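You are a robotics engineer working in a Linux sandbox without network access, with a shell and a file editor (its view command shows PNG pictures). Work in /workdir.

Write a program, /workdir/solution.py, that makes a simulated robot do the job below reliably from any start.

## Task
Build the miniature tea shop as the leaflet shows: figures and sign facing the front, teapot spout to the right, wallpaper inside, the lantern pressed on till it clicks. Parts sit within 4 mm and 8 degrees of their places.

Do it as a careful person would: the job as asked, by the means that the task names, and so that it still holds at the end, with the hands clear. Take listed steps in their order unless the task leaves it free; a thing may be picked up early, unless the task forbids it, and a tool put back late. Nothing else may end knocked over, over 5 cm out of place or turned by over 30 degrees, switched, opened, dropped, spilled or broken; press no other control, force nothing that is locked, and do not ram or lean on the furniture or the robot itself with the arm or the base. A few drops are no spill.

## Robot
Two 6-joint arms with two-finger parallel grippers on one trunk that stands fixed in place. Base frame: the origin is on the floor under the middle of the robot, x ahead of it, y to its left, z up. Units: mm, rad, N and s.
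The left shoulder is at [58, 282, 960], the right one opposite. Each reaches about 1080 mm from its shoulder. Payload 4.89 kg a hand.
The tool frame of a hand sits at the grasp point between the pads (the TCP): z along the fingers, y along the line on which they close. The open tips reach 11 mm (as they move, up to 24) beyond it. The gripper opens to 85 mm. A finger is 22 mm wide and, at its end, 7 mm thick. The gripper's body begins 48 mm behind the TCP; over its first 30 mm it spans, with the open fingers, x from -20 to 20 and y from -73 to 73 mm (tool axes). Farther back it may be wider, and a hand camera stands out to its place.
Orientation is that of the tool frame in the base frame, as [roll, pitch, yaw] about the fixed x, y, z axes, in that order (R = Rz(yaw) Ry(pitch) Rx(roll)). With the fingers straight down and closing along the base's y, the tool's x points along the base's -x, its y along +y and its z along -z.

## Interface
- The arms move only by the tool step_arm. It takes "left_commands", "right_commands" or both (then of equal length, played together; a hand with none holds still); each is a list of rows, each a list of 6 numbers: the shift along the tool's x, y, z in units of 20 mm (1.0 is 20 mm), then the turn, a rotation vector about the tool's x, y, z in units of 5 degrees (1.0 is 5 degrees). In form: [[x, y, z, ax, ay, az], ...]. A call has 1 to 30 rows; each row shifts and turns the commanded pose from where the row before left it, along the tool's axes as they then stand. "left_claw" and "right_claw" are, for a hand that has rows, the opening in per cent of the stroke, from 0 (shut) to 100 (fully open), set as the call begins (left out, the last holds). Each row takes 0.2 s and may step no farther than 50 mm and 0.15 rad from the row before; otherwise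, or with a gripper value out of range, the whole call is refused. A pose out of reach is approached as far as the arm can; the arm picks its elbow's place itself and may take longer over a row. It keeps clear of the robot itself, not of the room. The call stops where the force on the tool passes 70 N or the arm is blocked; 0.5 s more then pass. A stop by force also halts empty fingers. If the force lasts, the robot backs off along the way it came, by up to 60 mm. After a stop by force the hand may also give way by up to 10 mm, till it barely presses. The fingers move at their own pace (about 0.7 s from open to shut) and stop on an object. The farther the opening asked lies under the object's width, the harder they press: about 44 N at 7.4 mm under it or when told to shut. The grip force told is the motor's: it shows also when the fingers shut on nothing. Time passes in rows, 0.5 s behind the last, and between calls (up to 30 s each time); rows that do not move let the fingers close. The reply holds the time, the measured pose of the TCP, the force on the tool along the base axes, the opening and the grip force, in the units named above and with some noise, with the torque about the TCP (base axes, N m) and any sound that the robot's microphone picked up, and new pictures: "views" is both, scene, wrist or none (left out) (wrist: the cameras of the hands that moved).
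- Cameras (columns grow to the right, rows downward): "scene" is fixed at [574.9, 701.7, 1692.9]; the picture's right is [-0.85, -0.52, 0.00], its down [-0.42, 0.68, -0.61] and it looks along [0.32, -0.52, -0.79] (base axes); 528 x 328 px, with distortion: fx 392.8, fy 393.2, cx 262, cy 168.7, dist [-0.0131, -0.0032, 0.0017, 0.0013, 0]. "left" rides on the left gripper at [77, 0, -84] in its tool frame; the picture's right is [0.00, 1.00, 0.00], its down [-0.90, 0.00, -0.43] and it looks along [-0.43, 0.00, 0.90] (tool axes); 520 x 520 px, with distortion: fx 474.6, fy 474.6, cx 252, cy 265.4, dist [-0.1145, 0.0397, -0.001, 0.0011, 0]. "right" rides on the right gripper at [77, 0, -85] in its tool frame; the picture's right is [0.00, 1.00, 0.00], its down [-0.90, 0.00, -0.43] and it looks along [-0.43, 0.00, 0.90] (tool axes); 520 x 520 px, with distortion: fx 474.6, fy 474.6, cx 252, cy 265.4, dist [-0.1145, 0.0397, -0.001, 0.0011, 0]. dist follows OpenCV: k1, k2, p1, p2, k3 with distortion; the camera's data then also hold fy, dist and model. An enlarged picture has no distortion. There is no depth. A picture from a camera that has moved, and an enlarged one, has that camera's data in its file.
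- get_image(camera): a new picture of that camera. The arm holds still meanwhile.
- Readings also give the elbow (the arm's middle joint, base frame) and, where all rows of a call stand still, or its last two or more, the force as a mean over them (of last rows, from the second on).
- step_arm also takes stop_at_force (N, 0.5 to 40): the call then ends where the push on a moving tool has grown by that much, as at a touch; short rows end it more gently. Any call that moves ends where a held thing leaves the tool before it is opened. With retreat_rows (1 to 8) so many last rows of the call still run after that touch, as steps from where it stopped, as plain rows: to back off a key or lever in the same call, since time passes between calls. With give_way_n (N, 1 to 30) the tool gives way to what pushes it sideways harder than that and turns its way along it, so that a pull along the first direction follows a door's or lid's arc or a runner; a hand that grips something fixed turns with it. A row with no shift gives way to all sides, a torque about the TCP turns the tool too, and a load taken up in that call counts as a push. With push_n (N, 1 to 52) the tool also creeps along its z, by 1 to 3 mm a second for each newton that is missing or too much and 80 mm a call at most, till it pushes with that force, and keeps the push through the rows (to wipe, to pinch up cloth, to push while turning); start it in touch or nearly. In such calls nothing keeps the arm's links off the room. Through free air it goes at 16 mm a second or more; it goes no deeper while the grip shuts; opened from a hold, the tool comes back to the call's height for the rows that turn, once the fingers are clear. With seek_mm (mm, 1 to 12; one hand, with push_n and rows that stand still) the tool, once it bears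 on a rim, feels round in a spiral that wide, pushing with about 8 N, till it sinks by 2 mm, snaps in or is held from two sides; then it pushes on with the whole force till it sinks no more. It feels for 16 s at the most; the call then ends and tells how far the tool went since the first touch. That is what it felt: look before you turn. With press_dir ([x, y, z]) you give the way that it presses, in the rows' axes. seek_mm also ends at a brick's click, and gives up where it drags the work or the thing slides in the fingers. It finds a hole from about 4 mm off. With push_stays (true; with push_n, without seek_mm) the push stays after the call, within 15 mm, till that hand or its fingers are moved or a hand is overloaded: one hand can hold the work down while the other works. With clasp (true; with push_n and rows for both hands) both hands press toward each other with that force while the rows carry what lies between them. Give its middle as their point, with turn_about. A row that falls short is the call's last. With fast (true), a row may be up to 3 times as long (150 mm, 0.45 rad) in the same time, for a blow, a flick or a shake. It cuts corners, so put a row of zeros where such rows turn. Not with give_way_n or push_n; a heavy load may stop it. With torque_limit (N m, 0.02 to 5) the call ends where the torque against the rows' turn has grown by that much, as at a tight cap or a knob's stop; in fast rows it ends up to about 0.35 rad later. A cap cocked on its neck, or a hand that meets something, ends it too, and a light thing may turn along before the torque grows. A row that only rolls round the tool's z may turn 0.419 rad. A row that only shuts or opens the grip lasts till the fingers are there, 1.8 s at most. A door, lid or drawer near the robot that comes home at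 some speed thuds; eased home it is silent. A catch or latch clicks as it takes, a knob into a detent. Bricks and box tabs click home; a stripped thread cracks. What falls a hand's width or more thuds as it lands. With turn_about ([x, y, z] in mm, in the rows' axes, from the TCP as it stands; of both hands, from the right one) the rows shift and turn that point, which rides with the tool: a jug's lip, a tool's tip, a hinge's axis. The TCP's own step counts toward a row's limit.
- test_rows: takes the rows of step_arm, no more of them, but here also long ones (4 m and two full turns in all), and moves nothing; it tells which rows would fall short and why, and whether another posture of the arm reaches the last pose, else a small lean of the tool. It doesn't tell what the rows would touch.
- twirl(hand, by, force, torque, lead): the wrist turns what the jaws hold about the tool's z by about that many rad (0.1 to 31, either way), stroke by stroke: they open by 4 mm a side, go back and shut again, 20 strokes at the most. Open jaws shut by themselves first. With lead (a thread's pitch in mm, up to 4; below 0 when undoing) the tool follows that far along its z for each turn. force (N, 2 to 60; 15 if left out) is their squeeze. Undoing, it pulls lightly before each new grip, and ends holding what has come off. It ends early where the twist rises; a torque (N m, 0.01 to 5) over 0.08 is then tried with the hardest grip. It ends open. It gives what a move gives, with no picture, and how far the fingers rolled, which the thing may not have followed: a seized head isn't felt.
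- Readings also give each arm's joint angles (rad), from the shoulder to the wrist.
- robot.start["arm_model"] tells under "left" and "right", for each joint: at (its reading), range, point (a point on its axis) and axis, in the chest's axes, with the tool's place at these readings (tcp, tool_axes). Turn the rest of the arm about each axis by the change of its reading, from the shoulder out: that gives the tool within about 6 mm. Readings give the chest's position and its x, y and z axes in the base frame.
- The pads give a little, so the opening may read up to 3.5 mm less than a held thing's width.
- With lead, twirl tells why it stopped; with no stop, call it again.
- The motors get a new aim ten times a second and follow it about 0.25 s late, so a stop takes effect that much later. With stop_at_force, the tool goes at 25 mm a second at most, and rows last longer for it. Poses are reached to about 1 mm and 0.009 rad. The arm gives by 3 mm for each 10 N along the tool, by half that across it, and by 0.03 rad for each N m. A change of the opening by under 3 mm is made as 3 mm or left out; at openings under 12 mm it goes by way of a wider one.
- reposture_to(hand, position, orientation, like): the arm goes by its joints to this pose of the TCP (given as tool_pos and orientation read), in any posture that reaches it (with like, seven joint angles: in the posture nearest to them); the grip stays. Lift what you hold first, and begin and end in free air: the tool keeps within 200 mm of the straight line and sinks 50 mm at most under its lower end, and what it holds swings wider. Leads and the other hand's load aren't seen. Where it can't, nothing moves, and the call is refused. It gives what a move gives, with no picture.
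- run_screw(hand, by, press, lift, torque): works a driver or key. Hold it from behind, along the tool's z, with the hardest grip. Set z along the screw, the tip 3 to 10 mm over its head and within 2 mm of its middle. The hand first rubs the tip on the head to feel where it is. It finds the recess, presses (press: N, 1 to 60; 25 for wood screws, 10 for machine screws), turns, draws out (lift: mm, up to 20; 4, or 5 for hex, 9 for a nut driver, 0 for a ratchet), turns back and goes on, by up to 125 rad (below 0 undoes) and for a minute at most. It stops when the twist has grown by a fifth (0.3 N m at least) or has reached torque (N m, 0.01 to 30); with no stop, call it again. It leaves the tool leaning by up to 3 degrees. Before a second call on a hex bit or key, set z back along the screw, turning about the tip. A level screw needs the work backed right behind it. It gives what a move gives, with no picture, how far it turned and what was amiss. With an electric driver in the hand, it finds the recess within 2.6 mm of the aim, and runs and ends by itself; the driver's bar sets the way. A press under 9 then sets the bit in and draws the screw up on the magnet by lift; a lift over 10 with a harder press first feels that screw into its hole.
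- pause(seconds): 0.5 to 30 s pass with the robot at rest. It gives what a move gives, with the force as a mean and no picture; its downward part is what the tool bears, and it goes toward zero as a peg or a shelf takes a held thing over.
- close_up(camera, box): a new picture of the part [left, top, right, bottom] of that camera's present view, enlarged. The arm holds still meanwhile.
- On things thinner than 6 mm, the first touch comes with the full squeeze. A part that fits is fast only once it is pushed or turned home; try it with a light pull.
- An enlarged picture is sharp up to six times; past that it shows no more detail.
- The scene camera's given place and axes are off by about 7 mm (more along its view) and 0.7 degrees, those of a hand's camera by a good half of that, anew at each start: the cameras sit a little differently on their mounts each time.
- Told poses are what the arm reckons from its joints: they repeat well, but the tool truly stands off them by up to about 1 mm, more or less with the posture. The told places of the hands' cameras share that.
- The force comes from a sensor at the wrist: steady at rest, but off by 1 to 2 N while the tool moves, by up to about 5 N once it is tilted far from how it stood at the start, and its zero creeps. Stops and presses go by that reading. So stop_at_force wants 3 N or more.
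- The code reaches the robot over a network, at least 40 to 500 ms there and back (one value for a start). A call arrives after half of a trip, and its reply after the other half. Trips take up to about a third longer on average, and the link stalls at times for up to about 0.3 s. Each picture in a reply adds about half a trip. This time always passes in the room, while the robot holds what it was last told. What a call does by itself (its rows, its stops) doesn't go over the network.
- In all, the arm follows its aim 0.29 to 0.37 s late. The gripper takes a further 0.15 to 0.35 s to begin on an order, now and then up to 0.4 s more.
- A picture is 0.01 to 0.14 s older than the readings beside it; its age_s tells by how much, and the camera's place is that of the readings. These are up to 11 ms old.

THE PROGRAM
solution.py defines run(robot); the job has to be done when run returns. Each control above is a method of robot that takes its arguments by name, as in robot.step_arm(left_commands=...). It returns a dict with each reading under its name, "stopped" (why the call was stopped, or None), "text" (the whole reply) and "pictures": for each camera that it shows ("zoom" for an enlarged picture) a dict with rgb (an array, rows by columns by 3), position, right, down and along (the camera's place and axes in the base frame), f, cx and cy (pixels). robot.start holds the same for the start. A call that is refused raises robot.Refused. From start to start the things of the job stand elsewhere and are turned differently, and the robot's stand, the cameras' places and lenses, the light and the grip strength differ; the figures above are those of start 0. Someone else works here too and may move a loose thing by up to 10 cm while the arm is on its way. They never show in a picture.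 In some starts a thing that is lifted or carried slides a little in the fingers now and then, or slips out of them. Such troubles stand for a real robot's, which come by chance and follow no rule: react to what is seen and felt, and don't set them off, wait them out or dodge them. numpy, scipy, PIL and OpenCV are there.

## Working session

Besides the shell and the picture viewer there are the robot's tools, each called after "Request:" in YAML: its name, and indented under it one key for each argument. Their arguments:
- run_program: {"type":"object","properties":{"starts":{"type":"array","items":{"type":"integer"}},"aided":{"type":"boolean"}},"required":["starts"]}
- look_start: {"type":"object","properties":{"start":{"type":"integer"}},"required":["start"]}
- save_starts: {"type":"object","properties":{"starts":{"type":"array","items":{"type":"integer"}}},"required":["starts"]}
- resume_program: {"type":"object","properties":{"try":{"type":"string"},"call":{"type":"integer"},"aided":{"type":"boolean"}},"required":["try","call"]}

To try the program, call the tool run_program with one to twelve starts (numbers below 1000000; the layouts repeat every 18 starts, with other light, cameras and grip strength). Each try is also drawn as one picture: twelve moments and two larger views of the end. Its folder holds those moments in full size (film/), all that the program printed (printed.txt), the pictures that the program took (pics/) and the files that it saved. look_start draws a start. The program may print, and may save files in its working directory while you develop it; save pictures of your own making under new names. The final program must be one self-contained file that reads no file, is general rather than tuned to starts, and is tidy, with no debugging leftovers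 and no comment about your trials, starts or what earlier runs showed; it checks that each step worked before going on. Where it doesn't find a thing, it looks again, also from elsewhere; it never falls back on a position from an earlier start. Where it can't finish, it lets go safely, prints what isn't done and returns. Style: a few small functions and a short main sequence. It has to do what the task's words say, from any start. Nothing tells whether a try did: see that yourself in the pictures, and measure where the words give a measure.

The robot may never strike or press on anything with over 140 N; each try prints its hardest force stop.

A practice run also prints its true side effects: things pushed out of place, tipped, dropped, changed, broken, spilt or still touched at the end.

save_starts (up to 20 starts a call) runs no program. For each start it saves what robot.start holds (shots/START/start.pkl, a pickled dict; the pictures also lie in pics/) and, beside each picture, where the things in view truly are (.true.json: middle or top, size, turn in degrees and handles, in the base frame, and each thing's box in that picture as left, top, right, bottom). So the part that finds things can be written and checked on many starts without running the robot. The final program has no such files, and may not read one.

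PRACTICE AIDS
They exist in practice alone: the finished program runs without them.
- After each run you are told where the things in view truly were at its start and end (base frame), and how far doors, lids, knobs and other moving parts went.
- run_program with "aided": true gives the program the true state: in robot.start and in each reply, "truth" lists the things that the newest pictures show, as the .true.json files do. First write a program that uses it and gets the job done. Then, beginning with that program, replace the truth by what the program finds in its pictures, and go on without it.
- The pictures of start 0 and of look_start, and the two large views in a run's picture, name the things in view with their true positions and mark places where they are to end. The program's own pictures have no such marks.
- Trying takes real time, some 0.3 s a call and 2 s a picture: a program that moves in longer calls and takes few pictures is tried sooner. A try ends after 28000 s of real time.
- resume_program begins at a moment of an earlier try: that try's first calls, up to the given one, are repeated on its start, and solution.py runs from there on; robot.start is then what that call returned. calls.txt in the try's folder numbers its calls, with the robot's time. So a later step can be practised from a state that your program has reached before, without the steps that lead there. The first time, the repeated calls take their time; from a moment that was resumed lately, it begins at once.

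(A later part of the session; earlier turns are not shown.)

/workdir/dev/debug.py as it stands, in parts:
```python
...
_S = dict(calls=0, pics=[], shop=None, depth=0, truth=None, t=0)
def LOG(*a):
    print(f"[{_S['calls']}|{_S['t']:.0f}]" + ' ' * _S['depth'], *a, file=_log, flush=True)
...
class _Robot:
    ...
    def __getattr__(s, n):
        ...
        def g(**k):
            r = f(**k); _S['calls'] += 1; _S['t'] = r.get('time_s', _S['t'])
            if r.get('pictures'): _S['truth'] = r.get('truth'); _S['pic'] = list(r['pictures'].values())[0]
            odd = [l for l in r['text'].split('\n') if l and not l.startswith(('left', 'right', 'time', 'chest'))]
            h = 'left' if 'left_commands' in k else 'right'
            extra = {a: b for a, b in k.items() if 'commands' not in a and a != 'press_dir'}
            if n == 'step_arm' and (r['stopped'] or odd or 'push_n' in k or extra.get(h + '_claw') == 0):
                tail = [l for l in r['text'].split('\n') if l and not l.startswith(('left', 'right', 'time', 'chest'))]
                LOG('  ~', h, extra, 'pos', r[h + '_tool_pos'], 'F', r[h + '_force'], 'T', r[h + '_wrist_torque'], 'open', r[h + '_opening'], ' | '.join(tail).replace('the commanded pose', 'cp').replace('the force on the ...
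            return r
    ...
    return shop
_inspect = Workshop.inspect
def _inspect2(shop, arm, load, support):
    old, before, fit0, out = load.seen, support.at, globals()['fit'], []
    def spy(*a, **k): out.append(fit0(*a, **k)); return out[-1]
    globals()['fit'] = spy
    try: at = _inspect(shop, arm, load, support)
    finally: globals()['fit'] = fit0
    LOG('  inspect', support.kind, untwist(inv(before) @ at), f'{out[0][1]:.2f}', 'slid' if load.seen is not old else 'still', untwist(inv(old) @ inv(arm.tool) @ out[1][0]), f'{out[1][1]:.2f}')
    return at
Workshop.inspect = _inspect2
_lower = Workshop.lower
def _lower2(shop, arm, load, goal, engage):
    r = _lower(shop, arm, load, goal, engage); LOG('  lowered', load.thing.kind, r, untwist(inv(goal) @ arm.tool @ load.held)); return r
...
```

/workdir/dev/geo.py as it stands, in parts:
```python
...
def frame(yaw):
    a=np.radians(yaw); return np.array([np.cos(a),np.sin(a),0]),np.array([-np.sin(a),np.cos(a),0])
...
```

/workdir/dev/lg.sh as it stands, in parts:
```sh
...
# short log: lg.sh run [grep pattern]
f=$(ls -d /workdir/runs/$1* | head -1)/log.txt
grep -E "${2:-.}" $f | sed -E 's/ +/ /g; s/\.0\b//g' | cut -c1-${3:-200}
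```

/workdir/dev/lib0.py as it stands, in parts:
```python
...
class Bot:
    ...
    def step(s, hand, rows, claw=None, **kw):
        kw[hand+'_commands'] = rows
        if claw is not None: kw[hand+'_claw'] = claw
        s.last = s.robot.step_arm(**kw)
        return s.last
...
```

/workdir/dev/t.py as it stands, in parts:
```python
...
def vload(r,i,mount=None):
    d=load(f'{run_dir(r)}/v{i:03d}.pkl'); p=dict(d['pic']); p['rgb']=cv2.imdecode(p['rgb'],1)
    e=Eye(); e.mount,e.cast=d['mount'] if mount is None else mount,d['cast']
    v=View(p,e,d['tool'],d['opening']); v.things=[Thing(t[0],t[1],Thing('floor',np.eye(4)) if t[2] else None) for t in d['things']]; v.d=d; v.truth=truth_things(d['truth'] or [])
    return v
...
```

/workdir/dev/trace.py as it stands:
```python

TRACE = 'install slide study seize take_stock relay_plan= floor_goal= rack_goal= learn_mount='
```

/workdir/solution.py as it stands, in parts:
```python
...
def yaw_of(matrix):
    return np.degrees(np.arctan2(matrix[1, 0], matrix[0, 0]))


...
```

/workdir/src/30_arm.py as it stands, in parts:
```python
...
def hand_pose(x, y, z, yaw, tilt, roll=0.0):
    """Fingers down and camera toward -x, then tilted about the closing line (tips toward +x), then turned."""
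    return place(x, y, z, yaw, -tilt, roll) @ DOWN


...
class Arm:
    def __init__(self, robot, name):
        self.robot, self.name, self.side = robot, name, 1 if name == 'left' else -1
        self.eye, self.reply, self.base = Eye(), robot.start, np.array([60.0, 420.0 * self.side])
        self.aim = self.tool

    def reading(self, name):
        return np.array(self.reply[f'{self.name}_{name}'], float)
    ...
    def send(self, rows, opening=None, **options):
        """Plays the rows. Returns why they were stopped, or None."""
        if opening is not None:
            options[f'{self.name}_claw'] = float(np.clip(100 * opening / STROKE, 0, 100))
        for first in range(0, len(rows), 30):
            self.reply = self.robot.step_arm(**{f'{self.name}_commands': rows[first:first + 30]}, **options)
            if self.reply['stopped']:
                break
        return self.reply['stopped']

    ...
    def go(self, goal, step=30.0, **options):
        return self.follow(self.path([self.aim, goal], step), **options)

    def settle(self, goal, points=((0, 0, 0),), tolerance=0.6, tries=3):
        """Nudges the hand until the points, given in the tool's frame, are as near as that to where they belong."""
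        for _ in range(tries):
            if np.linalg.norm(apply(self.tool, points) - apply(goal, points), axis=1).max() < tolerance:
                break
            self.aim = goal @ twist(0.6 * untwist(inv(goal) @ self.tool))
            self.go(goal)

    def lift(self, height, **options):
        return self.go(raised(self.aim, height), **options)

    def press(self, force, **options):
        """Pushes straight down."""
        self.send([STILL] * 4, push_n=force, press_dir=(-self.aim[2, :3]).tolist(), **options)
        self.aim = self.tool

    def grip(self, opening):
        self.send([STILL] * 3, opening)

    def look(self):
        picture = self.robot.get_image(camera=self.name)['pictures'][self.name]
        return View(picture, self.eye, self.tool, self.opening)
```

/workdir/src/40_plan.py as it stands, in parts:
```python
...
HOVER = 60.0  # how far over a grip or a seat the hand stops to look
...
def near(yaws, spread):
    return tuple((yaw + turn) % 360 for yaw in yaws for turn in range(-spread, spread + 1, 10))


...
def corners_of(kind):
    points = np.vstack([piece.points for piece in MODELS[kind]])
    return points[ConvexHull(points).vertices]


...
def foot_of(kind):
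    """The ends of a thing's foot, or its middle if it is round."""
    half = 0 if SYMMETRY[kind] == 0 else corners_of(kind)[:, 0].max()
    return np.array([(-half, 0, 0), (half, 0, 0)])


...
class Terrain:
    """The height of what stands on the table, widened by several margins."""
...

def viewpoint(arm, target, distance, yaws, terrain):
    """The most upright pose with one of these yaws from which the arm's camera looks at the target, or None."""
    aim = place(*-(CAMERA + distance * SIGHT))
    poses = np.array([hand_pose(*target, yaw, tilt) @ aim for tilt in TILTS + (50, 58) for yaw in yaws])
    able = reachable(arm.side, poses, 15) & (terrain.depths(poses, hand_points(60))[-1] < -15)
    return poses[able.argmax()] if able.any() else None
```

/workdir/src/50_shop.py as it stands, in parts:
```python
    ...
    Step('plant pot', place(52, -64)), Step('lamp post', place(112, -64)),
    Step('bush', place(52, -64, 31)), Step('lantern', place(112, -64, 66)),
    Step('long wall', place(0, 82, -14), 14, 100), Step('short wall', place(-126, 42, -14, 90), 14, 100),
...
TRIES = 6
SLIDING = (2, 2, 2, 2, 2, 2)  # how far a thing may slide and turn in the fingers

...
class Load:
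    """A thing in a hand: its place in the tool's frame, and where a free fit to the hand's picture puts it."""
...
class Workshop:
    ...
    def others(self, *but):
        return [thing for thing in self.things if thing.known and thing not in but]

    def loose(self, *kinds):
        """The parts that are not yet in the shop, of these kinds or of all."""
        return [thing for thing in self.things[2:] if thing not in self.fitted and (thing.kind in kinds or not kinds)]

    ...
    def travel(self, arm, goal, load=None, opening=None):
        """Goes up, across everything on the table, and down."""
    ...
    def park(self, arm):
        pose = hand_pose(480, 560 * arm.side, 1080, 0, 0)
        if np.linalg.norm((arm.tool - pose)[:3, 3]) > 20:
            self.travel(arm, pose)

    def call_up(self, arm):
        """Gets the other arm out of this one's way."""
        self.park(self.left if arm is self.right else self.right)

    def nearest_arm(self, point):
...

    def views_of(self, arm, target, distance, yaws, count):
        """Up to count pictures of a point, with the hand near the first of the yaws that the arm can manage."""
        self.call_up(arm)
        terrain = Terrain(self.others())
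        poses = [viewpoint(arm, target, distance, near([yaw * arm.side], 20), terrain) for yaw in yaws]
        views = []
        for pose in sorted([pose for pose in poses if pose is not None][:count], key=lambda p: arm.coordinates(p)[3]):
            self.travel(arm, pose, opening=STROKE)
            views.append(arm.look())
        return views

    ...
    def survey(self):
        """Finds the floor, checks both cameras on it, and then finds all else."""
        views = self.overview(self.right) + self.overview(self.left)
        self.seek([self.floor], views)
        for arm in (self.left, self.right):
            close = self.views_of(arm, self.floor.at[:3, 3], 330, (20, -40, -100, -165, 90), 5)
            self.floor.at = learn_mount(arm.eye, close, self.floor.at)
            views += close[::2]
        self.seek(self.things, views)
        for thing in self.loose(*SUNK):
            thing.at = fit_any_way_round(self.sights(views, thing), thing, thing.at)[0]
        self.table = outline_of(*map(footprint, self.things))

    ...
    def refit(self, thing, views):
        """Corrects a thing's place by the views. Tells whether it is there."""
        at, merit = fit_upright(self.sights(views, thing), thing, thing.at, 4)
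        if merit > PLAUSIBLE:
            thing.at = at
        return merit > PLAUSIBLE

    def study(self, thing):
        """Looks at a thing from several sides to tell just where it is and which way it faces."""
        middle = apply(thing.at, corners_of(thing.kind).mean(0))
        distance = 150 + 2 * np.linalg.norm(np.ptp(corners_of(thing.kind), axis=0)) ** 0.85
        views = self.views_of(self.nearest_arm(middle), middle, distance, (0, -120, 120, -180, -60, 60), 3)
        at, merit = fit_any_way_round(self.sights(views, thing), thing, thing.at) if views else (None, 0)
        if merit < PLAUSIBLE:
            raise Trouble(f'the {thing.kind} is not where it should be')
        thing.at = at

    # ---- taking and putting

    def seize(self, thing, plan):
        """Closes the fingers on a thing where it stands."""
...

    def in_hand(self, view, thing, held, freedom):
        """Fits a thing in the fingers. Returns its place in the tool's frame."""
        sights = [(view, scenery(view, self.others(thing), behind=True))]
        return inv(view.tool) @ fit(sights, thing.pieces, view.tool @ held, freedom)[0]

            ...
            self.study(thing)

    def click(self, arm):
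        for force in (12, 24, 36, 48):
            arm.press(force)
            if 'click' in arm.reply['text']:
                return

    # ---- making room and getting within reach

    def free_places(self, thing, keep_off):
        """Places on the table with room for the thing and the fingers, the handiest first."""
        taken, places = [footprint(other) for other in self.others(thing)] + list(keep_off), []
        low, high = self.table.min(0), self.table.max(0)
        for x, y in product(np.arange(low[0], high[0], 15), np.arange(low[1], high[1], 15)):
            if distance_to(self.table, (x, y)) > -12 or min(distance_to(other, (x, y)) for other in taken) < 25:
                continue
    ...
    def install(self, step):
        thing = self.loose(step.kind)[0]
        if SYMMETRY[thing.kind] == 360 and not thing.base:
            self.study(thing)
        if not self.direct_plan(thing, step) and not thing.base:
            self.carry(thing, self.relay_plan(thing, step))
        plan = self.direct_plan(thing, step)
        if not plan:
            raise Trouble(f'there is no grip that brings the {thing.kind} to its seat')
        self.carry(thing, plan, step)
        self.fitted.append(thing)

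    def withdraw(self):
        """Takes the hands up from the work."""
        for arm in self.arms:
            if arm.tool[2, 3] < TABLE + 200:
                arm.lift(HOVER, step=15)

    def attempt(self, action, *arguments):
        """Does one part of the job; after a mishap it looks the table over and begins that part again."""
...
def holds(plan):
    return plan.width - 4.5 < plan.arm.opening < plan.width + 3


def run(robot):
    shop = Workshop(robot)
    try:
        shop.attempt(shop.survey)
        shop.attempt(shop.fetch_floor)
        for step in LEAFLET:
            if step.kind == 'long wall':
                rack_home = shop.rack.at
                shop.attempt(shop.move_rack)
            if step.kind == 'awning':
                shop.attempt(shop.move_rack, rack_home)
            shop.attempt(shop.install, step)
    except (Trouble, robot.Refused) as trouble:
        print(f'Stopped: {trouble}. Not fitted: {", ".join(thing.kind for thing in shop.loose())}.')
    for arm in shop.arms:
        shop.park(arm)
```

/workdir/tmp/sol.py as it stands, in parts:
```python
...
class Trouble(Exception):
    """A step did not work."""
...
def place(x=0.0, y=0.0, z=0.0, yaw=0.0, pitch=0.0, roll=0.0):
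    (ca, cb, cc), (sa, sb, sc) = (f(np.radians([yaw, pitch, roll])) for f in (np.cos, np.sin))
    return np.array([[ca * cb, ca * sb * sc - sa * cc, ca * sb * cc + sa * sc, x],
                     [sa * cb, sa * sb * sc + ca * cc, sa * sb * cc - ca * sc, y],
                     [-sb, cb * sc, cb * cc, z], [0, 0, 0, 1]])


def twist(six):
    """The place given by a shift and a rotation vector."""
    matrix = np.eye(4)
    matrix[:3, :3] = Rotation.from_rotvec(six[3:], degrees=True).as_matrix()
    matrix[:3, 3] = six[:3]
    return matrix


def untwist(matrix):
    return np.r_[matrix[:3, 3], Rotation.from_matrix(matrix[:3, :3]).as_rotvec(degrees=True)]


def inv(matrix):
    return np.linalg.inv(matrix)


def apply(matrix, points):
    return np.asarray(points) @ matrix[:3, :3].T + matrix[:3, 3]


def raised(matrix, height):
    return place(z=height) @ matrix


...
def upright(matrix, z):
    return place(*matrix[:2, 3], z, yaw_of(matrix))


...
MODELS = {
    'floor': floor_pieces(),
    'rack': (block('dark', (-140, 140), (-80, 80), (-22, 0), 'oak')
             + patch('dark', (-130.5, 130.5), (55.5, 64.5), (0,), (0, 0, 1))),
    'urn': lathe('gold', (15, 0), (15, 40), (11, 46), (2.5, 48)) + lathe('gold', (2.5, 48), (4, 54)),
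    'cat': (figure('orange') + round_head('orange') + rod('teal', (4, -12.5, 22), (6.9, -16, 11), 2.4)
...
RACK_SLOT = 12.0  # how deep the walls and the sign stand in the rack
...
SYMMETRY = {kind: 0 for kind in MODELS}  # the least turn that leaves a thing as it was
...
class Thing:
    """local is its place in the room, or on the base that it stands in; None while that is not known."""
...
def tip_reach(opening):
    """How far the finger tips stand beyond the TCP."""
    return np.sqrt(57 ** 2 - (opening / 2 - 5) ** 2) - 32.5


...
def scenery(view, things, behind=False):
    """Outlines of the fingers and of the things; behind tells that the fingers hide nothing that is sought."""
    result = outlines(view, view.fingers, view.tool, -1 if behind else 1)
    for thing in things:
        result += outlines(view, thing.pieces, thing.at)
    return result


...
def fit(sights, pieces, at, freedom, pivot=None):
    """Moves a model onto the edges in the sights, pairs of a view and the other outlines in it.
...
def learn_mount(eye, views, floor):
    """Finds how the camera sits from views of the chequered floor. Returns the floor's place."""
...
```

View /workdir/tmp/a.png

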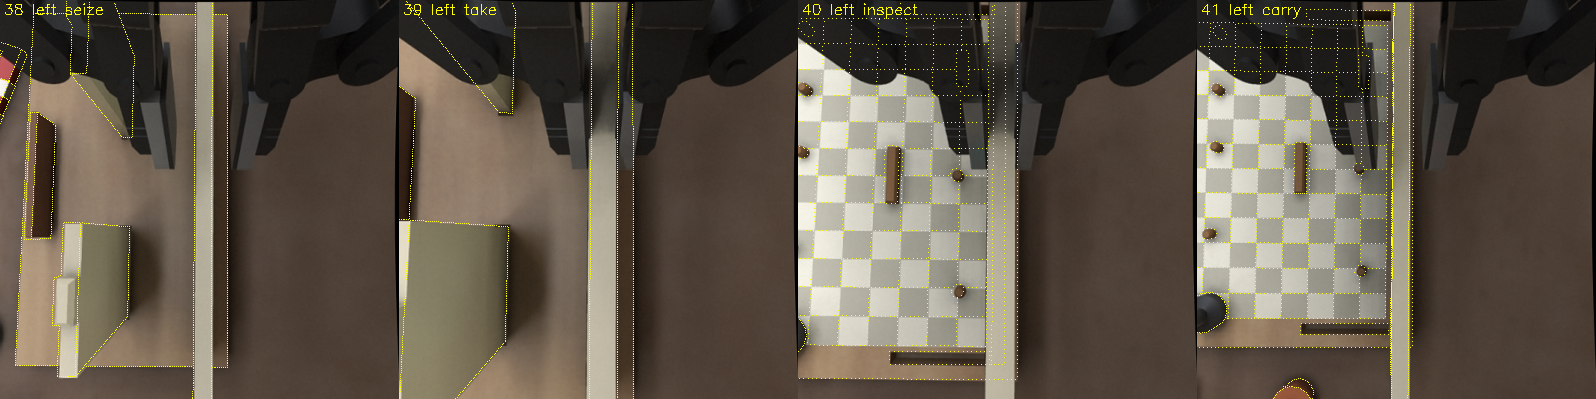

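```bash
cd /workdir; python - <<'E'
p='/workdir/src/50_shop.py'; s=open(p).read()
def rep(a,b):
    global s
    assert a in s, a
    s=s.replace(a,b)
rep("place(112, -64, 66)","place(112, -64, 67)")
rep("SLIDING = (2, 2, 2, 2, 2, 2)  # how far a thing may slide and turn in the fingers","SLIDING = (3, 0.3, 3, 0.15, 3, 0.15)  # how far a thing may shift and turn between the pads, in the tool's axes")
rep('''    def call_up(self, arm):
        """Gets the other arm out of this one's way."""
        self.park(self.left if arm is self.right else self.right)
''','''    def partner(self, arm):
        return self.left if arm is self.right else self.right
''')
rep('''    def views_of(self, arm, target, distance, yaws, count):
        """Up to count pictures of a point, with the hand near the first of the yaws that the arm can manage."""
        self.call_up(arm)
        terrain = Terrain(self.others())
        poses = [viewpoint(arm, target, distance, near([yaw * arm.side], 20), terrain) for yaw in yaws]
''','''    def views_of(self, arm, target, distance, yaws, count, aside=False):
        """Up to count pictures of a point, with the hand near the first of the yaws that the arm can manage.

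        With aside they are taken from low down, and the other hand may stay over the point.
        """
        if not aside:
            self.park(self.partner(arm))
        terrain, tilts = Terrain(self.others()), (35, 28, 42) if aside else TILTS + (50, 58)
        poses = [viewpoint(arm, target, distance, near([yaw * arm.side], 20), tilts, terrain) for yaw in yaws]
''')
s=s.replace("self.call_up(arm)","self.park(self.partner(arm))")
rep('''            close = self.views_of(arm, self.floor.at[:3, 3], 330, (20, -40, -100, -165, 90), 5)
            self.floor.at = learn_mount(arm.eye, close, self.floor.at)
            views += close[::2]
''','''            views += self.views_of(arm, self.floor.at[:3, 3], 330, (20, -70, -165, 90, -115), 3)
            self.floor.at = learn_mount(arm.eye, views[-3:], self.floor.at)
            close = self.views_of(arm, self.floor.at[:3, 3], 190, (0, -90, -170, 80, -45, -130), 4)
            self.floor.at = learn_mount(arm.eye, close, self.floor.at)
''')
rep('''            raise Trouble(f'the {thing.kind} is not where it should be')
        thing.at = at
''','''            raise Trouble(f'the {thing.kind} is not where it should be')
        thing.at = at
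        for part in self.loose():
            if part.base is thing:
                self.refit(part, views)
''')
a=s.index("    def in_hand("); b=s.index("    # ---- making room")
s=s[:a]+'''    def in_hand(self, view, tool, thing, held, freedom=SLIDING):
        """Fits a thing in the fingers of a tool. Returns its place in the tool's frame."""
        sights = [(view, scenery(view, self.others(thing), behind=True))]
        return inv(tool) @ fit(sights, MODELS[thing.kind], tool @ held, freedom, tool)[0]

    def take(self, thing, plan):
        """Lifts a thing, and notes how it sits in the fingers."""
        arm = plan.arm
        self.seize(thing, plan)
        view = arm.look()
        squared = twist(untwist(inv(arm.tool) @ thing.at @ plan.grip) * (1, 0, 1, 0, 1, 0)) @ inv(plan.grip)
        sights = [(view, scenery(view, self.others(thing), behind=True))]
        turn = 4 * (SYMMETRY[thing.kind] > 0)
        held = inv(arm.tool) @ fit(sights, thing.pieces, arm.tool @ squared, (1.5, 1.5, 0, 0, 0, turn))[0]
        load = Load(thing, held, inv(arm.tool) @ fit(sights, thing.pieces, arm.tool @ held, SLIDING, arm.tool)[0])
        if arm.lift(16, step=4) or arm.lift(HOVER - 16, step=15) or not holds(plan):
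            raise Trouble(f'the {thing.kind} slipped out of the fingers')
        return load

    def support_in(self, view, support, tool, load):
        """The place of the floor, the rack or the awning, as it shows under a load."""
        carried = Thing(load.thing.kind, tool @ load.held)
        sights = [(view, scenery(view, self.others(support, load.thing) + [carried]))]
        at, share, _ = fit(sights, support.pieces, support.at, (3, 3, 1, 0.15, 0.15, 1))
        if share < 0.45:
            raise Trouble(f'the {support.kind} is not where it was')
        return at

    def inspect(self, arm, load, support, from_aside):
        """Checks on the load, which may have slid, and on what it is to stand on. Returns the latter's place."""
        view, thing = arm.look(), load.thing
        at = self.support_in(view, support, arm.tool, load)
        support.at = upright(at, support.at[2, 3])
        seen, foot = self.in_hand(view, arm.tool, thing, load.seen), foot_of(thing.kind)
        if np.linalg.norm(apply(seen, foot) - apply(load.seen, foot), axis=1).max() > 1.5:
            load.held, load.seen = seen @ inv(load.seen) @ load.held, seen
        if from_aside:
            middle = apply(arm.tool @ load.held, corners_of(thing.kind).mean(0) / 2)
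            for side in self.views_of(self.partner(arm), middle, 400, (-45, -10, -75), 1, aside=True):
                self.park(self.partner(arm))
                tool = self.support_in(side, support, arm.tool, load) @ inv(at) @ arm.tool
                load.held = self.in_hand(side, tool, thing, load.held)
        return at

    def lower(self, arm, load, goal, engage):
        """Slides the load onto its seat, feeling for it if need be. Tells whether it got there."""
        pose = goal @ inv(load.held)
        arm.go(raised(pose, engage + 3), step=10, stop_at_force=7)
        arm.settle(raised(pose, engage + 3), apply(load.held, foot_of(load.thing.kind)))
        arm.go(raised(pose, -2), step=1.5, stop_at_force=7)
        if engage and arm.tool[2, 3] - pose[2, 3] > 3:
            arm.press(10, seek_mm=4)
        return arm.tool[2, 3] - pose[2, 3] < (3 if engage else 12)

    def let_go(self, plan):
        plan.arm.grip(plan.width + 8)
        plan.arm.lift(20, step=7)
        plan.arm.lift(HOVER - 20)

    def deliver(self, load, plan, goal, engage=0.0, support=None):
        """Brings the load to the goal, which lies on the table or on a support."""
        arm, seat = plan.arm, support and inv(support.at) @ goal
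        self.travel(arm, raised(goal @ inv(load.held), engage + 22), load)
        for again in range(3):
            if support:
                goal = self.inspect(arm, load, support, again or load.thing.kind == 'long wall') @ seat
            arrived = holds(plan) and self.lower(arm, load, goal, engage)
            if not holds(plan):
                raise Trouble(f'the {load.thing.kind} slipped out of the fingers')
            if arrived:
                return
            arm.lift((goal @ inv(load.held) - arm.aim)[2, 3] + engage + 25, step=4)
        raise Trouble(f'the {load.thing.kind} does not go into its place')

    def carry(self, thing, plan, step=None):
        """Moves a thing by a plan, to a spot on the table or into a step's seat; failing that, puts it back."""
        support = step and self.support(step)
        seat = inv(support.at) @ plan.goal if step else plan.goal
        load = self.take(thing, plan)
        try:
            self.deliver(load, plan, plan.goal, step.engage if step else 0, support)
        except Trouble:
            if holds(plan):
                self.deliver(load, plan, thing.at, RACK_SLOT if thing.base else 0, thing.base)
                self.let_go(plan)
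            raise
        self.let_go(plan)
        thing.local, thing.base = seat, support
        if not self.refit(thing, [plan.arm.look()]):
            self.study(thing)

'''+s[b:]
rep('''    def withdraw(self):''','''    def press_lantern(self):
        """Presses on the lantern's cap with the shut finger tips, harder and harder, till it clicks."""
        cap = apply(next(thing for thing in self.fitted if thing.kind == 'lantern').at, (0, 0, 28))
        poses = np.array([hand_pose(*cap, yaw, tilt) @ place(-9 * np.sign(tilt), 0, -tip_reach(0))
                          for tilt in TILTS for yaw in range(0, 360, 20)])
        costs = [Terrain(self.others()).costs(arm, raised(poses, 4), (0,)) + np.arange(len(poses)) / 30
                 for arm in self.arms]
        side, index = np.unravel_index(np.argmin(costs), np.shape(costs))
        arm, pose = self.arms[side], poses[index]
        self.park(self.partner(arm))
        self.travel(arm, raised(pose, 30), opening=0)
        arm.go(raised(pose, -3), step=3, stop_at_force=5)
        for force in (15, 25, 35, 45, 52):
            if not self.clicked:
                arm.press(force)
        arm.lift(HOVER, step=10)
        if not self.clicked:
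            raise Trouble('the lantern did not click')

    @property
    def clicked(self):
        return any(word in sound for arm in self.arms for sound in arm.heard for word in ('snap', 'click'))

    def withdraw(self):''')
rep('''            shop.attempt(shop.install, step)
''','''            shop.attempt(shop.install, step)
            if step.kind == 'lantern':
                shop.attempt(shop.press_lantern)
''')
rep('''        self.carry(thing, plan, step)
        self.fitted''','''        for arm in self.arms:
            arm.heard.clear()
        self.carry(thing, plan, step)
        self.fitted''')
open(p,'w').write(s)
p='/workdir/src/40_plan.py'; s=open(p).read()
rep("def viewpoint(arm, target, distance, yaws, terrain):\n    \"\"\"The most upright pose with one of these yaws from","def viewpoint(arm, target, distance, yaws, tilts, terrain):\n    \"\"\"The first pose with these tilts and yaws from")
rep("for tilt in TILTS + (50, 58) for yaw in yaws","for tilt in tilts for yaw in yaws")
rep("    return tuple((yaw + turn) % 360 for yaw in yaws for turn in range(-spread, spread + 1, 10))","    return tuple((yaw + turn) % 360 for turn in sorted(range(-spread, spread + 1, 10), key=abs) for yaw in yaws)")
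open(p,'w').write(s)
p='/workdir/src/30_arm.py'; s=open(p).read()
rep("        self.aim = self.tool\n\n    def reading","        self.aim, self.heard = self.tool, []\n\n    def reading")
rep("            if self.reply['stopped']:\n","            self.heard += [line for line in self.reply['text'].splitlines() if 'heard' in line]\n            if self.reply['stopped']:\n")
open(p,'w').write(s)
p='/workdir/dev/debug.py'; s=open(p).read()
a=s.index("_inspect = "); b=s.index("_lower = ")
s=s[:a]+'''_inspect = Workshop.inspect
def _inspect2(shop, arm, load, support, aside):
    old, oldheld, before, fit0, out = load.seen, load.held, support.at, globals()['fit'], []
    def spy(*a, **k): out.append(fit0(*a, **k)); return out[-1]
    globals()['fit'] = spy
    try: at = _inspect(shop, arm, load, support, aside)
    finally: globals()['fit'] = fit0
    LOG('  inspect', support.kind, untwist(inv(before) @ at), f'{out[0][1]:.2f}', 'SLID' if load.seen is not old else 'still', untwist(inv(old) @ inv(arm.tool) @ out[1][0]), f'{out[1][1]:.2f}',
        *(['aside', untwist(inv(oldheld) @ load.held), f'{out[2][1]:.2f} {out[3][1]:.2f}'] if len(out) > 3 else []))
    return at
Workshop.inspect = _inspect2
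'''+s[b:]
rep("""            if r.get('pictures'): _S['truth'] = r.get('truth');""","""            if r.get('truth'): _S['tr'] = r['truth']
            if r.get('pictures'): _S['truth'] = r.get('truth');""")
open(p,'w').write(s)
open('/workdir/dev/trace.py','w').write("\nTRACE = 'install slide study seize take_stock press_lantern relay_plan= floor_goal= rack_goal= learn_mount='\n")
E
bash dev/build.sh dev; cd dev; python - <<'E'
from t import *
for tilt in (20,-20):
    p=hand_pose(0,0,0,0,tilt)@place(-9*np.sign(tilt),0,-tip_reach(0)); print(apply(p,[(-11,0,tip_reach(0)),(11,0,tip_reach(0))]))
E
```

```text
[[18.79  0.    6.84]
 [-1.88  0.   -0.68]]
[[  1.88   0.    -0.68]
 [-18.79   0.     6.84]]
```

Request:
run_program:
  starts: [38,50,41]
  aided: true

```text
start 38: the program ran to its end; ended at 1186 s after 550 calls; force stops 0; side effects: none; picture: runs/018_start38/film.png
truly, at the start (base frame, mm): miniature shop floor middle [820.0, 47.0, 755.0], turned -30.0 degrees; miniature dresser middle [664.0, -407.0, 776.0], turned 6.0 degrees; miniature counter middle [995.0, -298.0, 760.0], turned 78.0 degrees; miniature tea urn middle [903.0, -366.0, 767.0], turned 113.0 degrees; miniature teapot middle [926.0, -166.0, 753.0], turned -65.0 degrees; miniature cake middle [827.0, -453.0, 749.0], turned -62.0 degrees; miniature table middle [857.0, -157.0, 758.0], turned -60.0 degrees; miniature stool middle [818.0, -312.0, 753.0], turned -89.0 degrees; miniature stool middle [836.0, -239.0, 753.0], turned -71.0 degrees; miniature plant pot middle [756.0, -203.0, 760.0], turned -114.0 degrees; miniature bush middle [919.0, -296.0, 762.0], turned 67.0 degrees; miniature lamp post middle [758.0, -421.0, 777.0], turned 115.0 degrees; small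 cat figure middle [658.0, -149.0, 769.0], turned 58.0 degrees; small frog figure middle [674.0, -264.0, 768.0], turned -92.0 degrees; small rabbit figure middle [676.0, -345.0, 775.0], turned -133.0 degrees; long miniature wall middle [984.0, 417.0, 813.0], turned -80.0 degrees
truly, at the end (base frame, mm): miniature shop floor middle [803.0, 75.0, 755.0], turned -58.0 degrees; miniature dresser middle [808.0, 170.0, 798.0], turned -58.0 degrees; miniature counter middle [808.0, 79.0, 782.0], turned 122.0 degrees; miniature tea urn middle [892.0, 36.0, 789.0], turned -145.0 degrees; miniature cake middle [828.0, 47.0, 802.0], turned 80.0 degrees; miniature table middle [719.0, 96.0, 780.0], turned -118.0 degrees; miniature stool middle [695.0, 135.0, 775.0], turned -148.0 degrees; miniature bush middle [776.0, -3.0, 815.0], turned 9.0 degrees; miniature lamp post middle [809.0, -54.0, 799.0], turned 57.0 degrees; small cat figure middle [847.0, 103.0, 791.0], turned -59.0 degrees; small frog figure middle [694.0, 135.0, 808.0], turned -59.0 degrees; small rabbit figure middle [744.0, 57.0, 815.0], turned -59.0 degrees; long miniature wall middle [872.0, 119.0, 811.0], turned -58.0 degrees; short miniature wall middle [771.0, 204.0, 816.0], turned 32.0 degrees; short miniature wall middle [912.0, 329.0, 818.0], turned -78.0 degrees; striped awning middle [733.0, 456.0, 745.0], turned -108.0 degrees
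Mishap: there is no grip that brings the short wall to its seat.
Mishap: there is no grip that brings the short wall to its seat.
Mishap: there is no grip that brings the short wall to its seat.
Mishap: there is no grip that brings the short wall to its seat.
Mishap: there is no grip that brings the short wall to its seat.
Mishap: there is no grip that brings the short wall to its seat.
Stopped: there is no grip that brings the short wall to its seat. Not fitted: awning, short wall, sign.

start 50: the program ran to its end; ended at 1292 s after 568 calls; force stops 0; side effects: none; picture: runs/018_start50/film.png
truly, at the start (base frame, mm): miniature shop floor middle [818.0, 94.0, 755.0], turned 96.0 degrees; miniature dresser middle [933.0, -306.0, 776.0], turned 46.0 degrees; miniature counter middle [992.0, -185.0, 760.0], turned -167.0 degrees; miniature tea urn middle [965.0, -90.0, 767.0], turned 106.0 degrees; miniature teapot middle [835.0, -213.0, 753.0], turned -113.0 degrees; miniature cake middle [833.0, -377.0, 749.0], turned 146.0 degrees; miniature table middle [1010.0, -310.0, 758.0], turned -117.0 degrees; miniature stool middle [649.0, 76.0, 753.0], turned -119.0 degrees; miniature stool middle [941.0, -367.0, 753.0], turned -3.0 degrees; miniature plant pot middle [805.0, -114.0, 760.0], turned -99.0 degrees; miniature bush middle [730.0, -311.0, 762.0], turned -152.0 degrees; miniature lamp post middle [762.0, -384.0, 777.0], turned -10.0 degrees; small cat figure middle [669.0, -85.0, 769.0], turned -73.0 degrees; small frog figure middle [687.0, -192.0, 768.0], turned -71.0 degrees; small rabbit figure middle [761.0, -184.0, 775.0], turned -117.0 degrees; long miniature wall middle [994.0, 439.0, 813.0], turned -83.0 degrees
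truly, at the end (base frame, mm): miniature shop floor middle [778.0, 63.0, 755.0], turned 94.0 degrees; miniature dresser middle [729.0, -19.0, 798.0], turned 94.0 degrees; miniature counter middle [772.0, 63.0, 782.0], turned 93.0 degrees; miniature teapot middle [774.0, 26.0, 806.0], turned 93.0 degrees; miniature cake middle [769.0, 101.0, 802.0], turned -95.0 degrees; miniature table middle [843.0, 6.0, 780.0], turned -142.0 degrees; miniature stool middle [839.0, 52.0, 775.0], turned -25.0 degrees; miniature stool middle [846.0, -40.0, 775.0], turned 92.0 degrees; miniature plant pot middle [838.0, 120.0, 782.0], turned -96.0 degrees; miniature bush middle [837.0, 120.0, 815.0], turned 72.0 degrees; miniature lamp post middle [833.0, 180.0, 799.0], turned -176.0 degrees; small cat figure middle [726.0, 60.0, 791.0], turned 95.0 degrees; small frog figure middle [846.0, -39.0, 808.0], turned 94.0 degrees; small rabbit figure middle [840.0, 52.0, 815.0], turned 94.0 degrees; long miniature wall middle [696.0, 57.0, 811.0], turned 94.0 degrees; short miniature wall middle [746.0, -65.0, 816.0], turned -176.0 degrees

start 41: the program ran to its end; ended at 1306 s after 626 calls; force stops 0; side effects: none; picture: runs/018_start41/film.png
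truly, at the start (base frame, mm): miniature shop floor middle [919.0, 31.0, 755.0], turned -90.0 degrees; miniature dresser middle [988.0, -189.0, 776.0], turned 27.0 degrees; miniature counter middle [691.0, -52.0, 760.0], turned 155.0 degrees; miniature tea urn middle [876.0, -477.0, 767.0], turned -15.0 degrees; miniature teapot middle [884.0, -171.0, 753.0], turned 8.0 degrees; miniature cake middle [793.0, -108.0, 749.0], turned -90.0 degrees; miniature table middle [754.0, 122.0, 758.0], turned -38.0 degrees; miniature stool middle [776.0, -198.0, 753.0], turned 170.0 degrees; miniature stool middle [940.0, -243.0, 753.0], turned 101.0 degrees; miniature plant pot middle [825.0, -200.0, 760.0], turned -85.0 degrees; miniature bush middle [938.0, -300.0, 762.0], turned -14.0 degrees; miniature lamp post middle [721.0, -353.0, 777.0], turned 121.0 degrees; small cat figure middle [671.0, -144.0, 769.0], turned 164.0 degrees; small frog figure middle [663.0, -207.0, 768.0], turned 128.0 degrees; small rabbit figure middle [652.0, -297.0, 775.0], turned -89.0 degrees; long miniature wall middle [969.0, 406.0, 813.0], turned -78.0 degrees
truly, at the end (base frame, mm): miniature shop floor middle [731.0, 45.0, 755.0], turned -90.0 degrees; miniature dresser middle [785.0, 123.0, 798.0], turned -90.0 degrees; miniature counter middle [737.0, 46.0, 782.0], turned 90.0 degrees; miniature teapot middle [737.0, 84.0, 806.0], turned -89.0 degrees; miniature cake middle [737.0, 8.0, 802.0], turned -179.0 degrees; miniature table middle [671.0, 108.0, 780.0], turned -128.0 degrees; miniature stool middle [670.0, 153.0, 775.0], turned 80.0 degrees; miniature stool middle [671.0, 61.0, 775.0], turned -108.0 degrees; miniature plant pot middle [668.0, -7.0, 782.0], turned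 -174.0 degrees; miniature bush middle [667.0, -7.0, 815.0], turned -104.0 degrees; miniature lamp post middle [668.0, -67.0, 799.0], turned 32.0 degrees; small cat figure middle [783.0, 46.0, 791.0], turned -89.0 degrees; small frog figure middle [670.0, 153.0, 808.0], turned -91.0 degrees; small rabbit figure middle [671.0, 61.0, 815.0], turned -90.0 degrees; long miniature wall middle [813.0, 45.0, 811.0], turned -90.0 degrees; short miniature wall middle [773.0, 171.0, 816.0], turned 0.0 degrees
```

```bash
cd /workdir; cat > dev/sum.py <<'E'
import sys,glob,re
# sum.py RUNPREFIX... : only the odd lines of the logs
def nums(s): return [float(x) for x in re.findall(r'-?\d+\.?\d*',s)]
for pre in sys.argv[1:]:
  for d in sorted(glob.glob(f'/workdir/runs/{pre}*')):
    print('==',d.split('/')[-1]); cur=''; seen=None
    for l in open(d+'/log.txt'):
        l=re.sub(r' +',' ',l.rstrip()); l=re.sub(r'\.0\b','',l); l=re.sub(r'(\d)\.(?=[ \]])',r'\1',l); b=l.split('] ',1)[-1]; show=False
        if b.startswith(('install','slide','press_l')): cur=b.split('(')[0].replace('install ','')
        if 'TROUBLE' in b or b.startswith(('end;','take_stock','Traceback','MOVED')) or 'Error' in b: show=True
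        elif b.startswith('~'):
            if 'seek_mm' in b: show=True; l=l.split('~')[0]+'seek '+(re.search(r'touch: (\[.*?\])',b) or [0,'?'])[1]+b.split('):')[-1][:28]
            elif 'heard' in b: show=True; l=l.split('~')[0]+re.search(r'\{.*?\}',b)[0]+' '+b[b.index('heard'):][:40]
            elif 'stopped' in b and 'touch' not in b: show=True; l=l.split('~')[0]+b[b.index('stopped'):][:80]
        elif b.startswith('refit'):
            m=float(re.search(r' m(\d\.?\d*)',b)[1]); dd=nums(b.split(' d[')[1]); show=m<.22 or max(map(abs,dd[:2]))>2.2 or abs(dd[2])>3.5
        elif b.startswith('inspect'):
            n=nums(b); show='SLID' in b or n[6]<.7 or max(map(abs,n[:3]))>2.2 or 'aside' in b and max(map(abs,nums(b.split('aside')[1])[:6]))>1
        elif b.startswith('lowered'): show='False' in b or abs(nums(b)[2])>1.9
        if show: print(f'{cur}:',l[:175])
E
python dev/sum.py 018
```

```text
== 018_start38
urn: [81|234] inspect floor [ 1.7 -0.1 -0.3 0 0.1 -1.5] 0.97 SLID [ 0.5 -0.4 -1.5 -1 0.3 0 ] 0.63
press_lantern: [406|816] {'push_n': 25} heard: snap
slide rack: [425|864] refit long wall(954,412.5,750,-77.4) m0.33 d[-3.4 -3 -0 ]
long wall: [440|897] inspect floor [ 0.4 -1.9 0.4 -0.1 0.1 1.5] 0.88 SLID [10 -0.4 0.2 -0.1 -4.4 0.2] 0.76 aside [ 3.5 -1.3 0.9 -0.2 -0 0.3] 0.81 0.75
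long wall: [446|912] seek [-0.2, -1, -10.8] it sank and bears again, or
short wall: [462|940] inspect floor [-0.6 3.8 0.1 0 0 -0.1] 0.85 SLID [ 0.6 -0.5 1 -0.1 -0.8 0.1] 0.66
short wall: [468|950] !! TROUBLE there is no grip that brings the short wall to its seat
short wall: [469|953] take_stock
short wall: [485|999] refit floor(805.2,71.5,762,-56.7) m0.29 d[ 4.1 -2.9 -0.2]
short wall: [485|999] !! TROUBLE there is no grip that brings the short wall to its seat
short wall: [485|999] take_stock
short wall: [501|1045] !! TROUBLE there is no grip that brings the short wall to its seat
short wall: [501|1045] take_stock
short wall: [517|1090] !! TROUBLE there is no grip that brings the short wall to its seat
short wall: [517|1090] take_stock
short wall: [533|1136] !! TROUBLE there is no grip that brings the short wall to its seat
short wall: [533|1136] take_stock
short wall: [549|1181] !! TROUBLE there is no grip that brings the short wall to its seat
short wall: [550|1186] end; real 1144
== 018_start41
table: [318|693] refit table(670.5,109.6,762,-90.2) m0.31 d[-2.7 0.1 -0 ]
press_lantern: [471|978] {'push_n': 25} heard: snap
long wall: [503|1057] inspect floor [-0.6 -0 0.5 -0 0 -0.2] 0.78 SLID [ 0.5 -0 5 0 -0.3 -0.2] 0.62 aside [ 0.4 -0.7 0.9 -0.1 0.1 -0.2] 0.79 0.78
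long wall: [509|1072] seek [2, 0.3, -10] it sank and bears again, or
short wall: [525|1100] inspect floor [ 0.3 -1.1 1 0 0 -0 ] 0.87 SLID [ 2.7 -0.1 1.2 0 -2.5 -0 ] 0.49
short wall: [531|1125] seek [0, -3.9, -2.9]~ left {'push_n': 10, 'seek_
short wall: [531|1125] lowered short wall False [ 3.1 -1.9 9.8 0.9 -1.3 0.1]
short wall: [536|1139] inspect floor [ 0.3 -0 1 0 -0 0 ] 0.87 SLID [-9 -0.4 1.8 -0 3.1 0.1] 0.63 aside [-15 -0.6 1.2 -0.1 8.1 0 ] 0.82 0.81
short wall: [558|1175] inspect floor [-0.6 2.1 1.5 -0 -0 0.1] 0.74 SLID [-3.2 0.2 1.5 -0 1.2 0.1] 0.54
short wall: [563|1185] seek [0, 0.6, -11.8] it sank and bears again, or
slide rack: [585|1233] refit sign(849.2,378.1,750,-78.4) m0.28 d[ 3.8 1 -1.1]
sign: [618|1290] inspect awning [ 0.1 -0.1 0.2 -0 -0 0.1] 0.98 SLID [-1 -0 1.9 0 2.1 -0 ] 0.19
sign: [621|1296] lowered sign True [-0.3 0.2 2.9 -0.1 0.2 -0.2]
sign: [626|1306] end; real 1352
== 018_start50
press_lantern: [423|973] {'push_n': 15} heard: snap
long wall: [457|1055] inspect floor [ 0.5 0.6 -0 0 -0 -0.4] 0.89 SLID [ 4.1 -0.3 1.5 0 -1.9 -0.3] 0.65 aside [ 0.4 -0.2 0.2 -0 0 -0.2] 0.71 0.78
short wall: [478|1094] inspect floor [ 0 -0.5 0.2 0 -0 -0 ] 0.90 SLID [ 0.8 0.3 -2.2 -0 -0.2 0 ] 0.51
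short wall: [484|1120] seek [-1.8, 1.9, -0.5]~ left {'push_n': 10, 'seek_
short wall: [488|1126] refit short wall(745.6,-65.7,748,-175.8) m0.47 d[ 2.6 1.2 -0.9]
short wall: [499|1148] inspect floor [-0.8 1.6 -0.1 0 -0.1 -1 ] 0.75 SLID [ 2.6 -0.1 -0.6 -0 -1.4 -0.1] 0.62
short wall: [505|1160] seek [1.2, 0.4, -11] it sank and bears again, or
slide rack: [525|1205] refit sign(871.4,420.8,750,-84.1) m0.28 d[-3.1 1.2 0.6]
sign: [568|1292] end; real 1370
```

View /workdir/runs/018_start41/film.png

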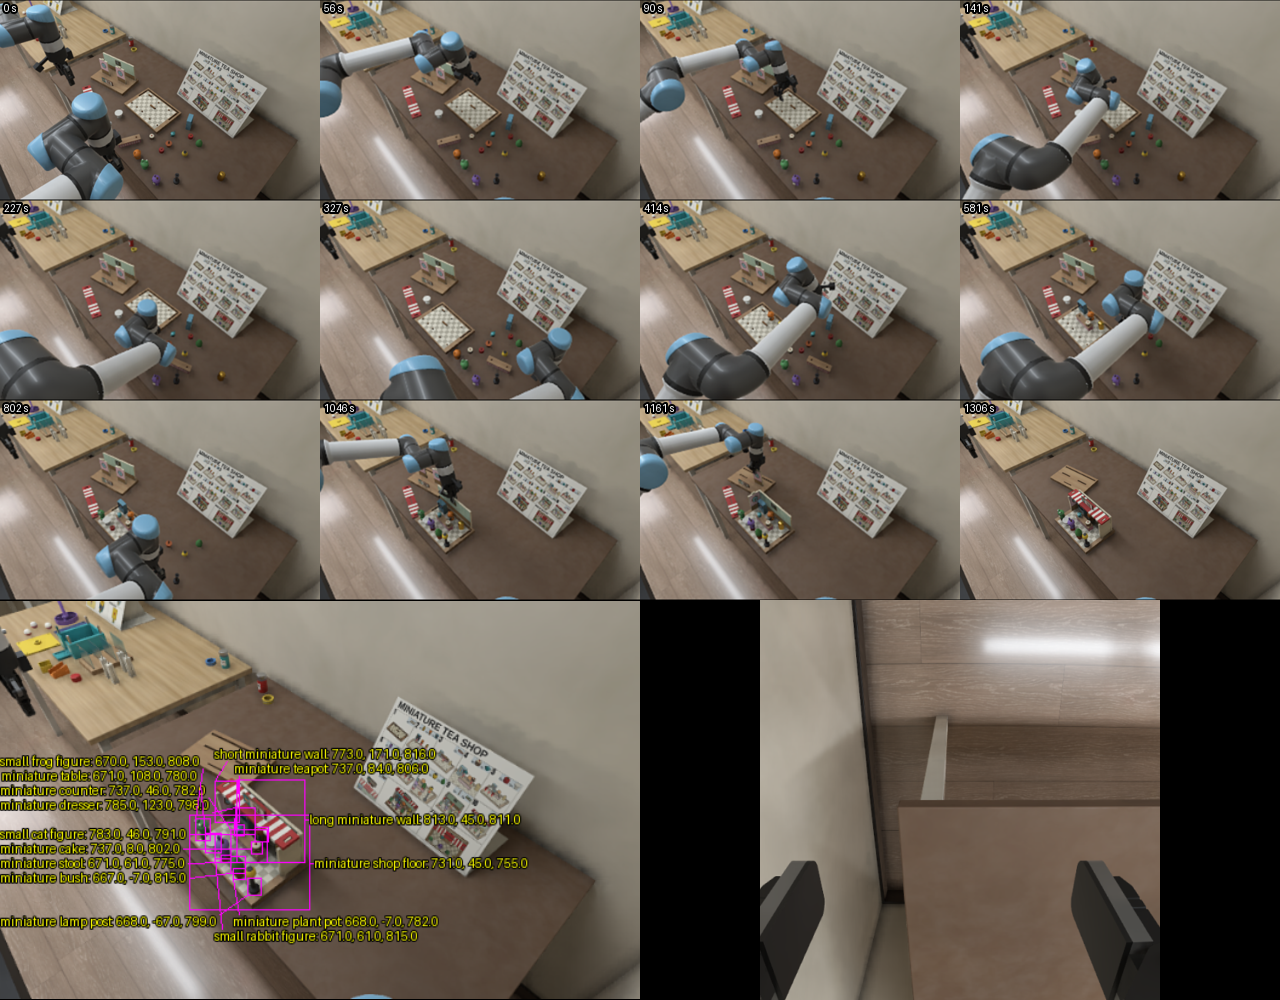

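```bash
cd /workdir; cp solution.py tmp/sol_018.py
cd dev; cat > t12.py <<'E'
from t import *
for r in ('018_start38','018_start41','018_start50'):
    fl=[t for t in vload(r,20).things if t.kind=='floor'][0].at
    print(r,[ (t.at[:2,3],yaw_of(t.at)) for t in vload(r,20).truth if t.kind=='floor'])
    for name,sets in (('L',((9,10,11,12),(6,7,8),(3,4,5,6,7,8),(6,7,8,9,10,11,12),(3,4,5,6,7,8,9,10,11,12))),('R',((16,17,18,19),(13,14,15),(0,1,2,13,14,15),(13,14,15,16,17,18,19),(0,1,2,13,14,15,16,17,18,19)))):
        for ix in sets:
            vs=[vload(r,i) for i in ix]; e=vload(r,ix[-1]).eye
            for v in vs: v.eye=e
            at=learn_mount(e,vs,fl); print(name,len(ix),ix[0],untwist(e.mount),at[:2,3],round(yaw_of(at),2))
E
time python t12.py
```

```text
018_start38 [(array([820.,  47.]), np.float64(-29.999999999999996))]
L 4 9 [-0.2   0.66 -1.19 -0.25  0.27 -1.3 ] [819.96  47.09] -28.91
L 3 6 [ 0.13  0.38 -0.93 -0.32 -0.02 -0.77] [820.07  47.18] -29.5
L 6 3 [ 1.53  0.53 -1.04 -0.3  -0.27 -0.14] [820.05  47.23] -30.18
L 7 6 [ 1.59  0.49 -1.35 -0.33 -0.28 -0.18] [819.98  47.13] -30.16
L 10 3 [ 1.55  0.49 -1.33 -0.33 -0.28 -0.18] [819.99  47.14] -30.15
R 4 16 [ 0.2  -0.66  0.93 -0.13  0.03 -0.02] [821.36  46.3 ] -30.42
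R 3 13 [ 0.22 -1.02  2.46 -0.08  0.07  0.  ] [821.65  46.6 ] -30.42
R 6 0 [-0.59 -1.95  2.47 -0.24  0.21 -0.33] [821.63  46.61] -30.06
R 7 13 [-0.21 -0.44  0.88 -0.06  0.16 -0.17] [821.4   46.38] -30.23
R 10 0 [-0.32 -0.64  0.93 -0.11  0.19 -0.32] [821.39  46.39] -30.08
018_start41 [(array([919.,  31.]), np.float64(-90.0))]
L 4 9 [ 1.61  1.24 -4.42  0.42 -0.43 -0.03] [918.13  30.51] -89.97
L 3 6 [ 1.31  0.6  -3.32  0.4  -0.25 -0.34] [918.52  30.31] -89.63
L 6 3 [ 1.24  0.32 -3.29  0.35 -0.24 -0.45] [918.51  30.32] -89.51
L 7 6 [ 0.81  1.32 -4.21  0.47 -0.19 -0.38] [918.19  30.41] -89.58
L 10 3 [ 0.91  1.21 -4.23  0.43 -0.22 -0.42] [918.19  30.41] -89.54
R 4 16 [ 1.69  2.91 -3.05  0.07 -0.27  0.3 ] [918.08  30.98] -89.76
R 3 13 [ 1.86  2.37 -2.17  0.04 -0.26  0.24] [918.26  30.96] -89.67
R 6 0 [ 1.5   2.52 -2.28  0.07 -0.2   0.12] [918.27  30.9 ] -89.54
R 7 13 [ 1.35  2.82 -2.83  0.07 -0.17  0.16] [918.12  30.99] -89.59
R 10 0 [ 1.4   2.89 -2.91  0.08 -0.18  0.14] [918.11  30.96] -89.57
018_start50 [(array([818.,  94.]), np.float64(96.00000000000001))]
L 4 9 [-2.31  2.75 -6.41 -0.4  -0.2  -0.18] [817.78  94.7 ] 95.43
L 3 6 [-1.66  2.71 -6.43 -0.38 -0.27 -0.09] [817.85  94.95] 95.33
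L 6 3 [-2.66  2.6  -5.91 -0.37 -0.1  -0.4 ] [817.83  94.93] 95.68
L 7 6 [-2.64  2.85 -6.41 -0.37 -0.1  -0.51] [817.79  94.77] 95.78
L 10 3 [-2.67  2.76 -6.15 -0.36 -0.09 -0.42] [817.79  94.79] 95.7
R 4 16 [ 2.    0.21 -7.14 -0.29 -0.22 -0.21] [818.01  94.29] 95.87
R 3 13 [ 2.39  0.37 -7.53 -0.29 -0.3  -0.04] [817.86  94.28] 95.69
R 6 0 [ 2.6  -0.05 -7.56 -0.36 -0.33  0.02] [817.84  94.28] 95.63
R 7 13 [ 2.17  0.26 -7.18 -0.29 -0.27 -0.11] [817.98  94.29] 95.77
R 10 0 [ 2.25  0.14 -7.09 -0.31 -0.29 -0.  ] [817.99  94.29] 95.65
real	0m51.853s
user	0m56.783s
sys	0m0.236s
```

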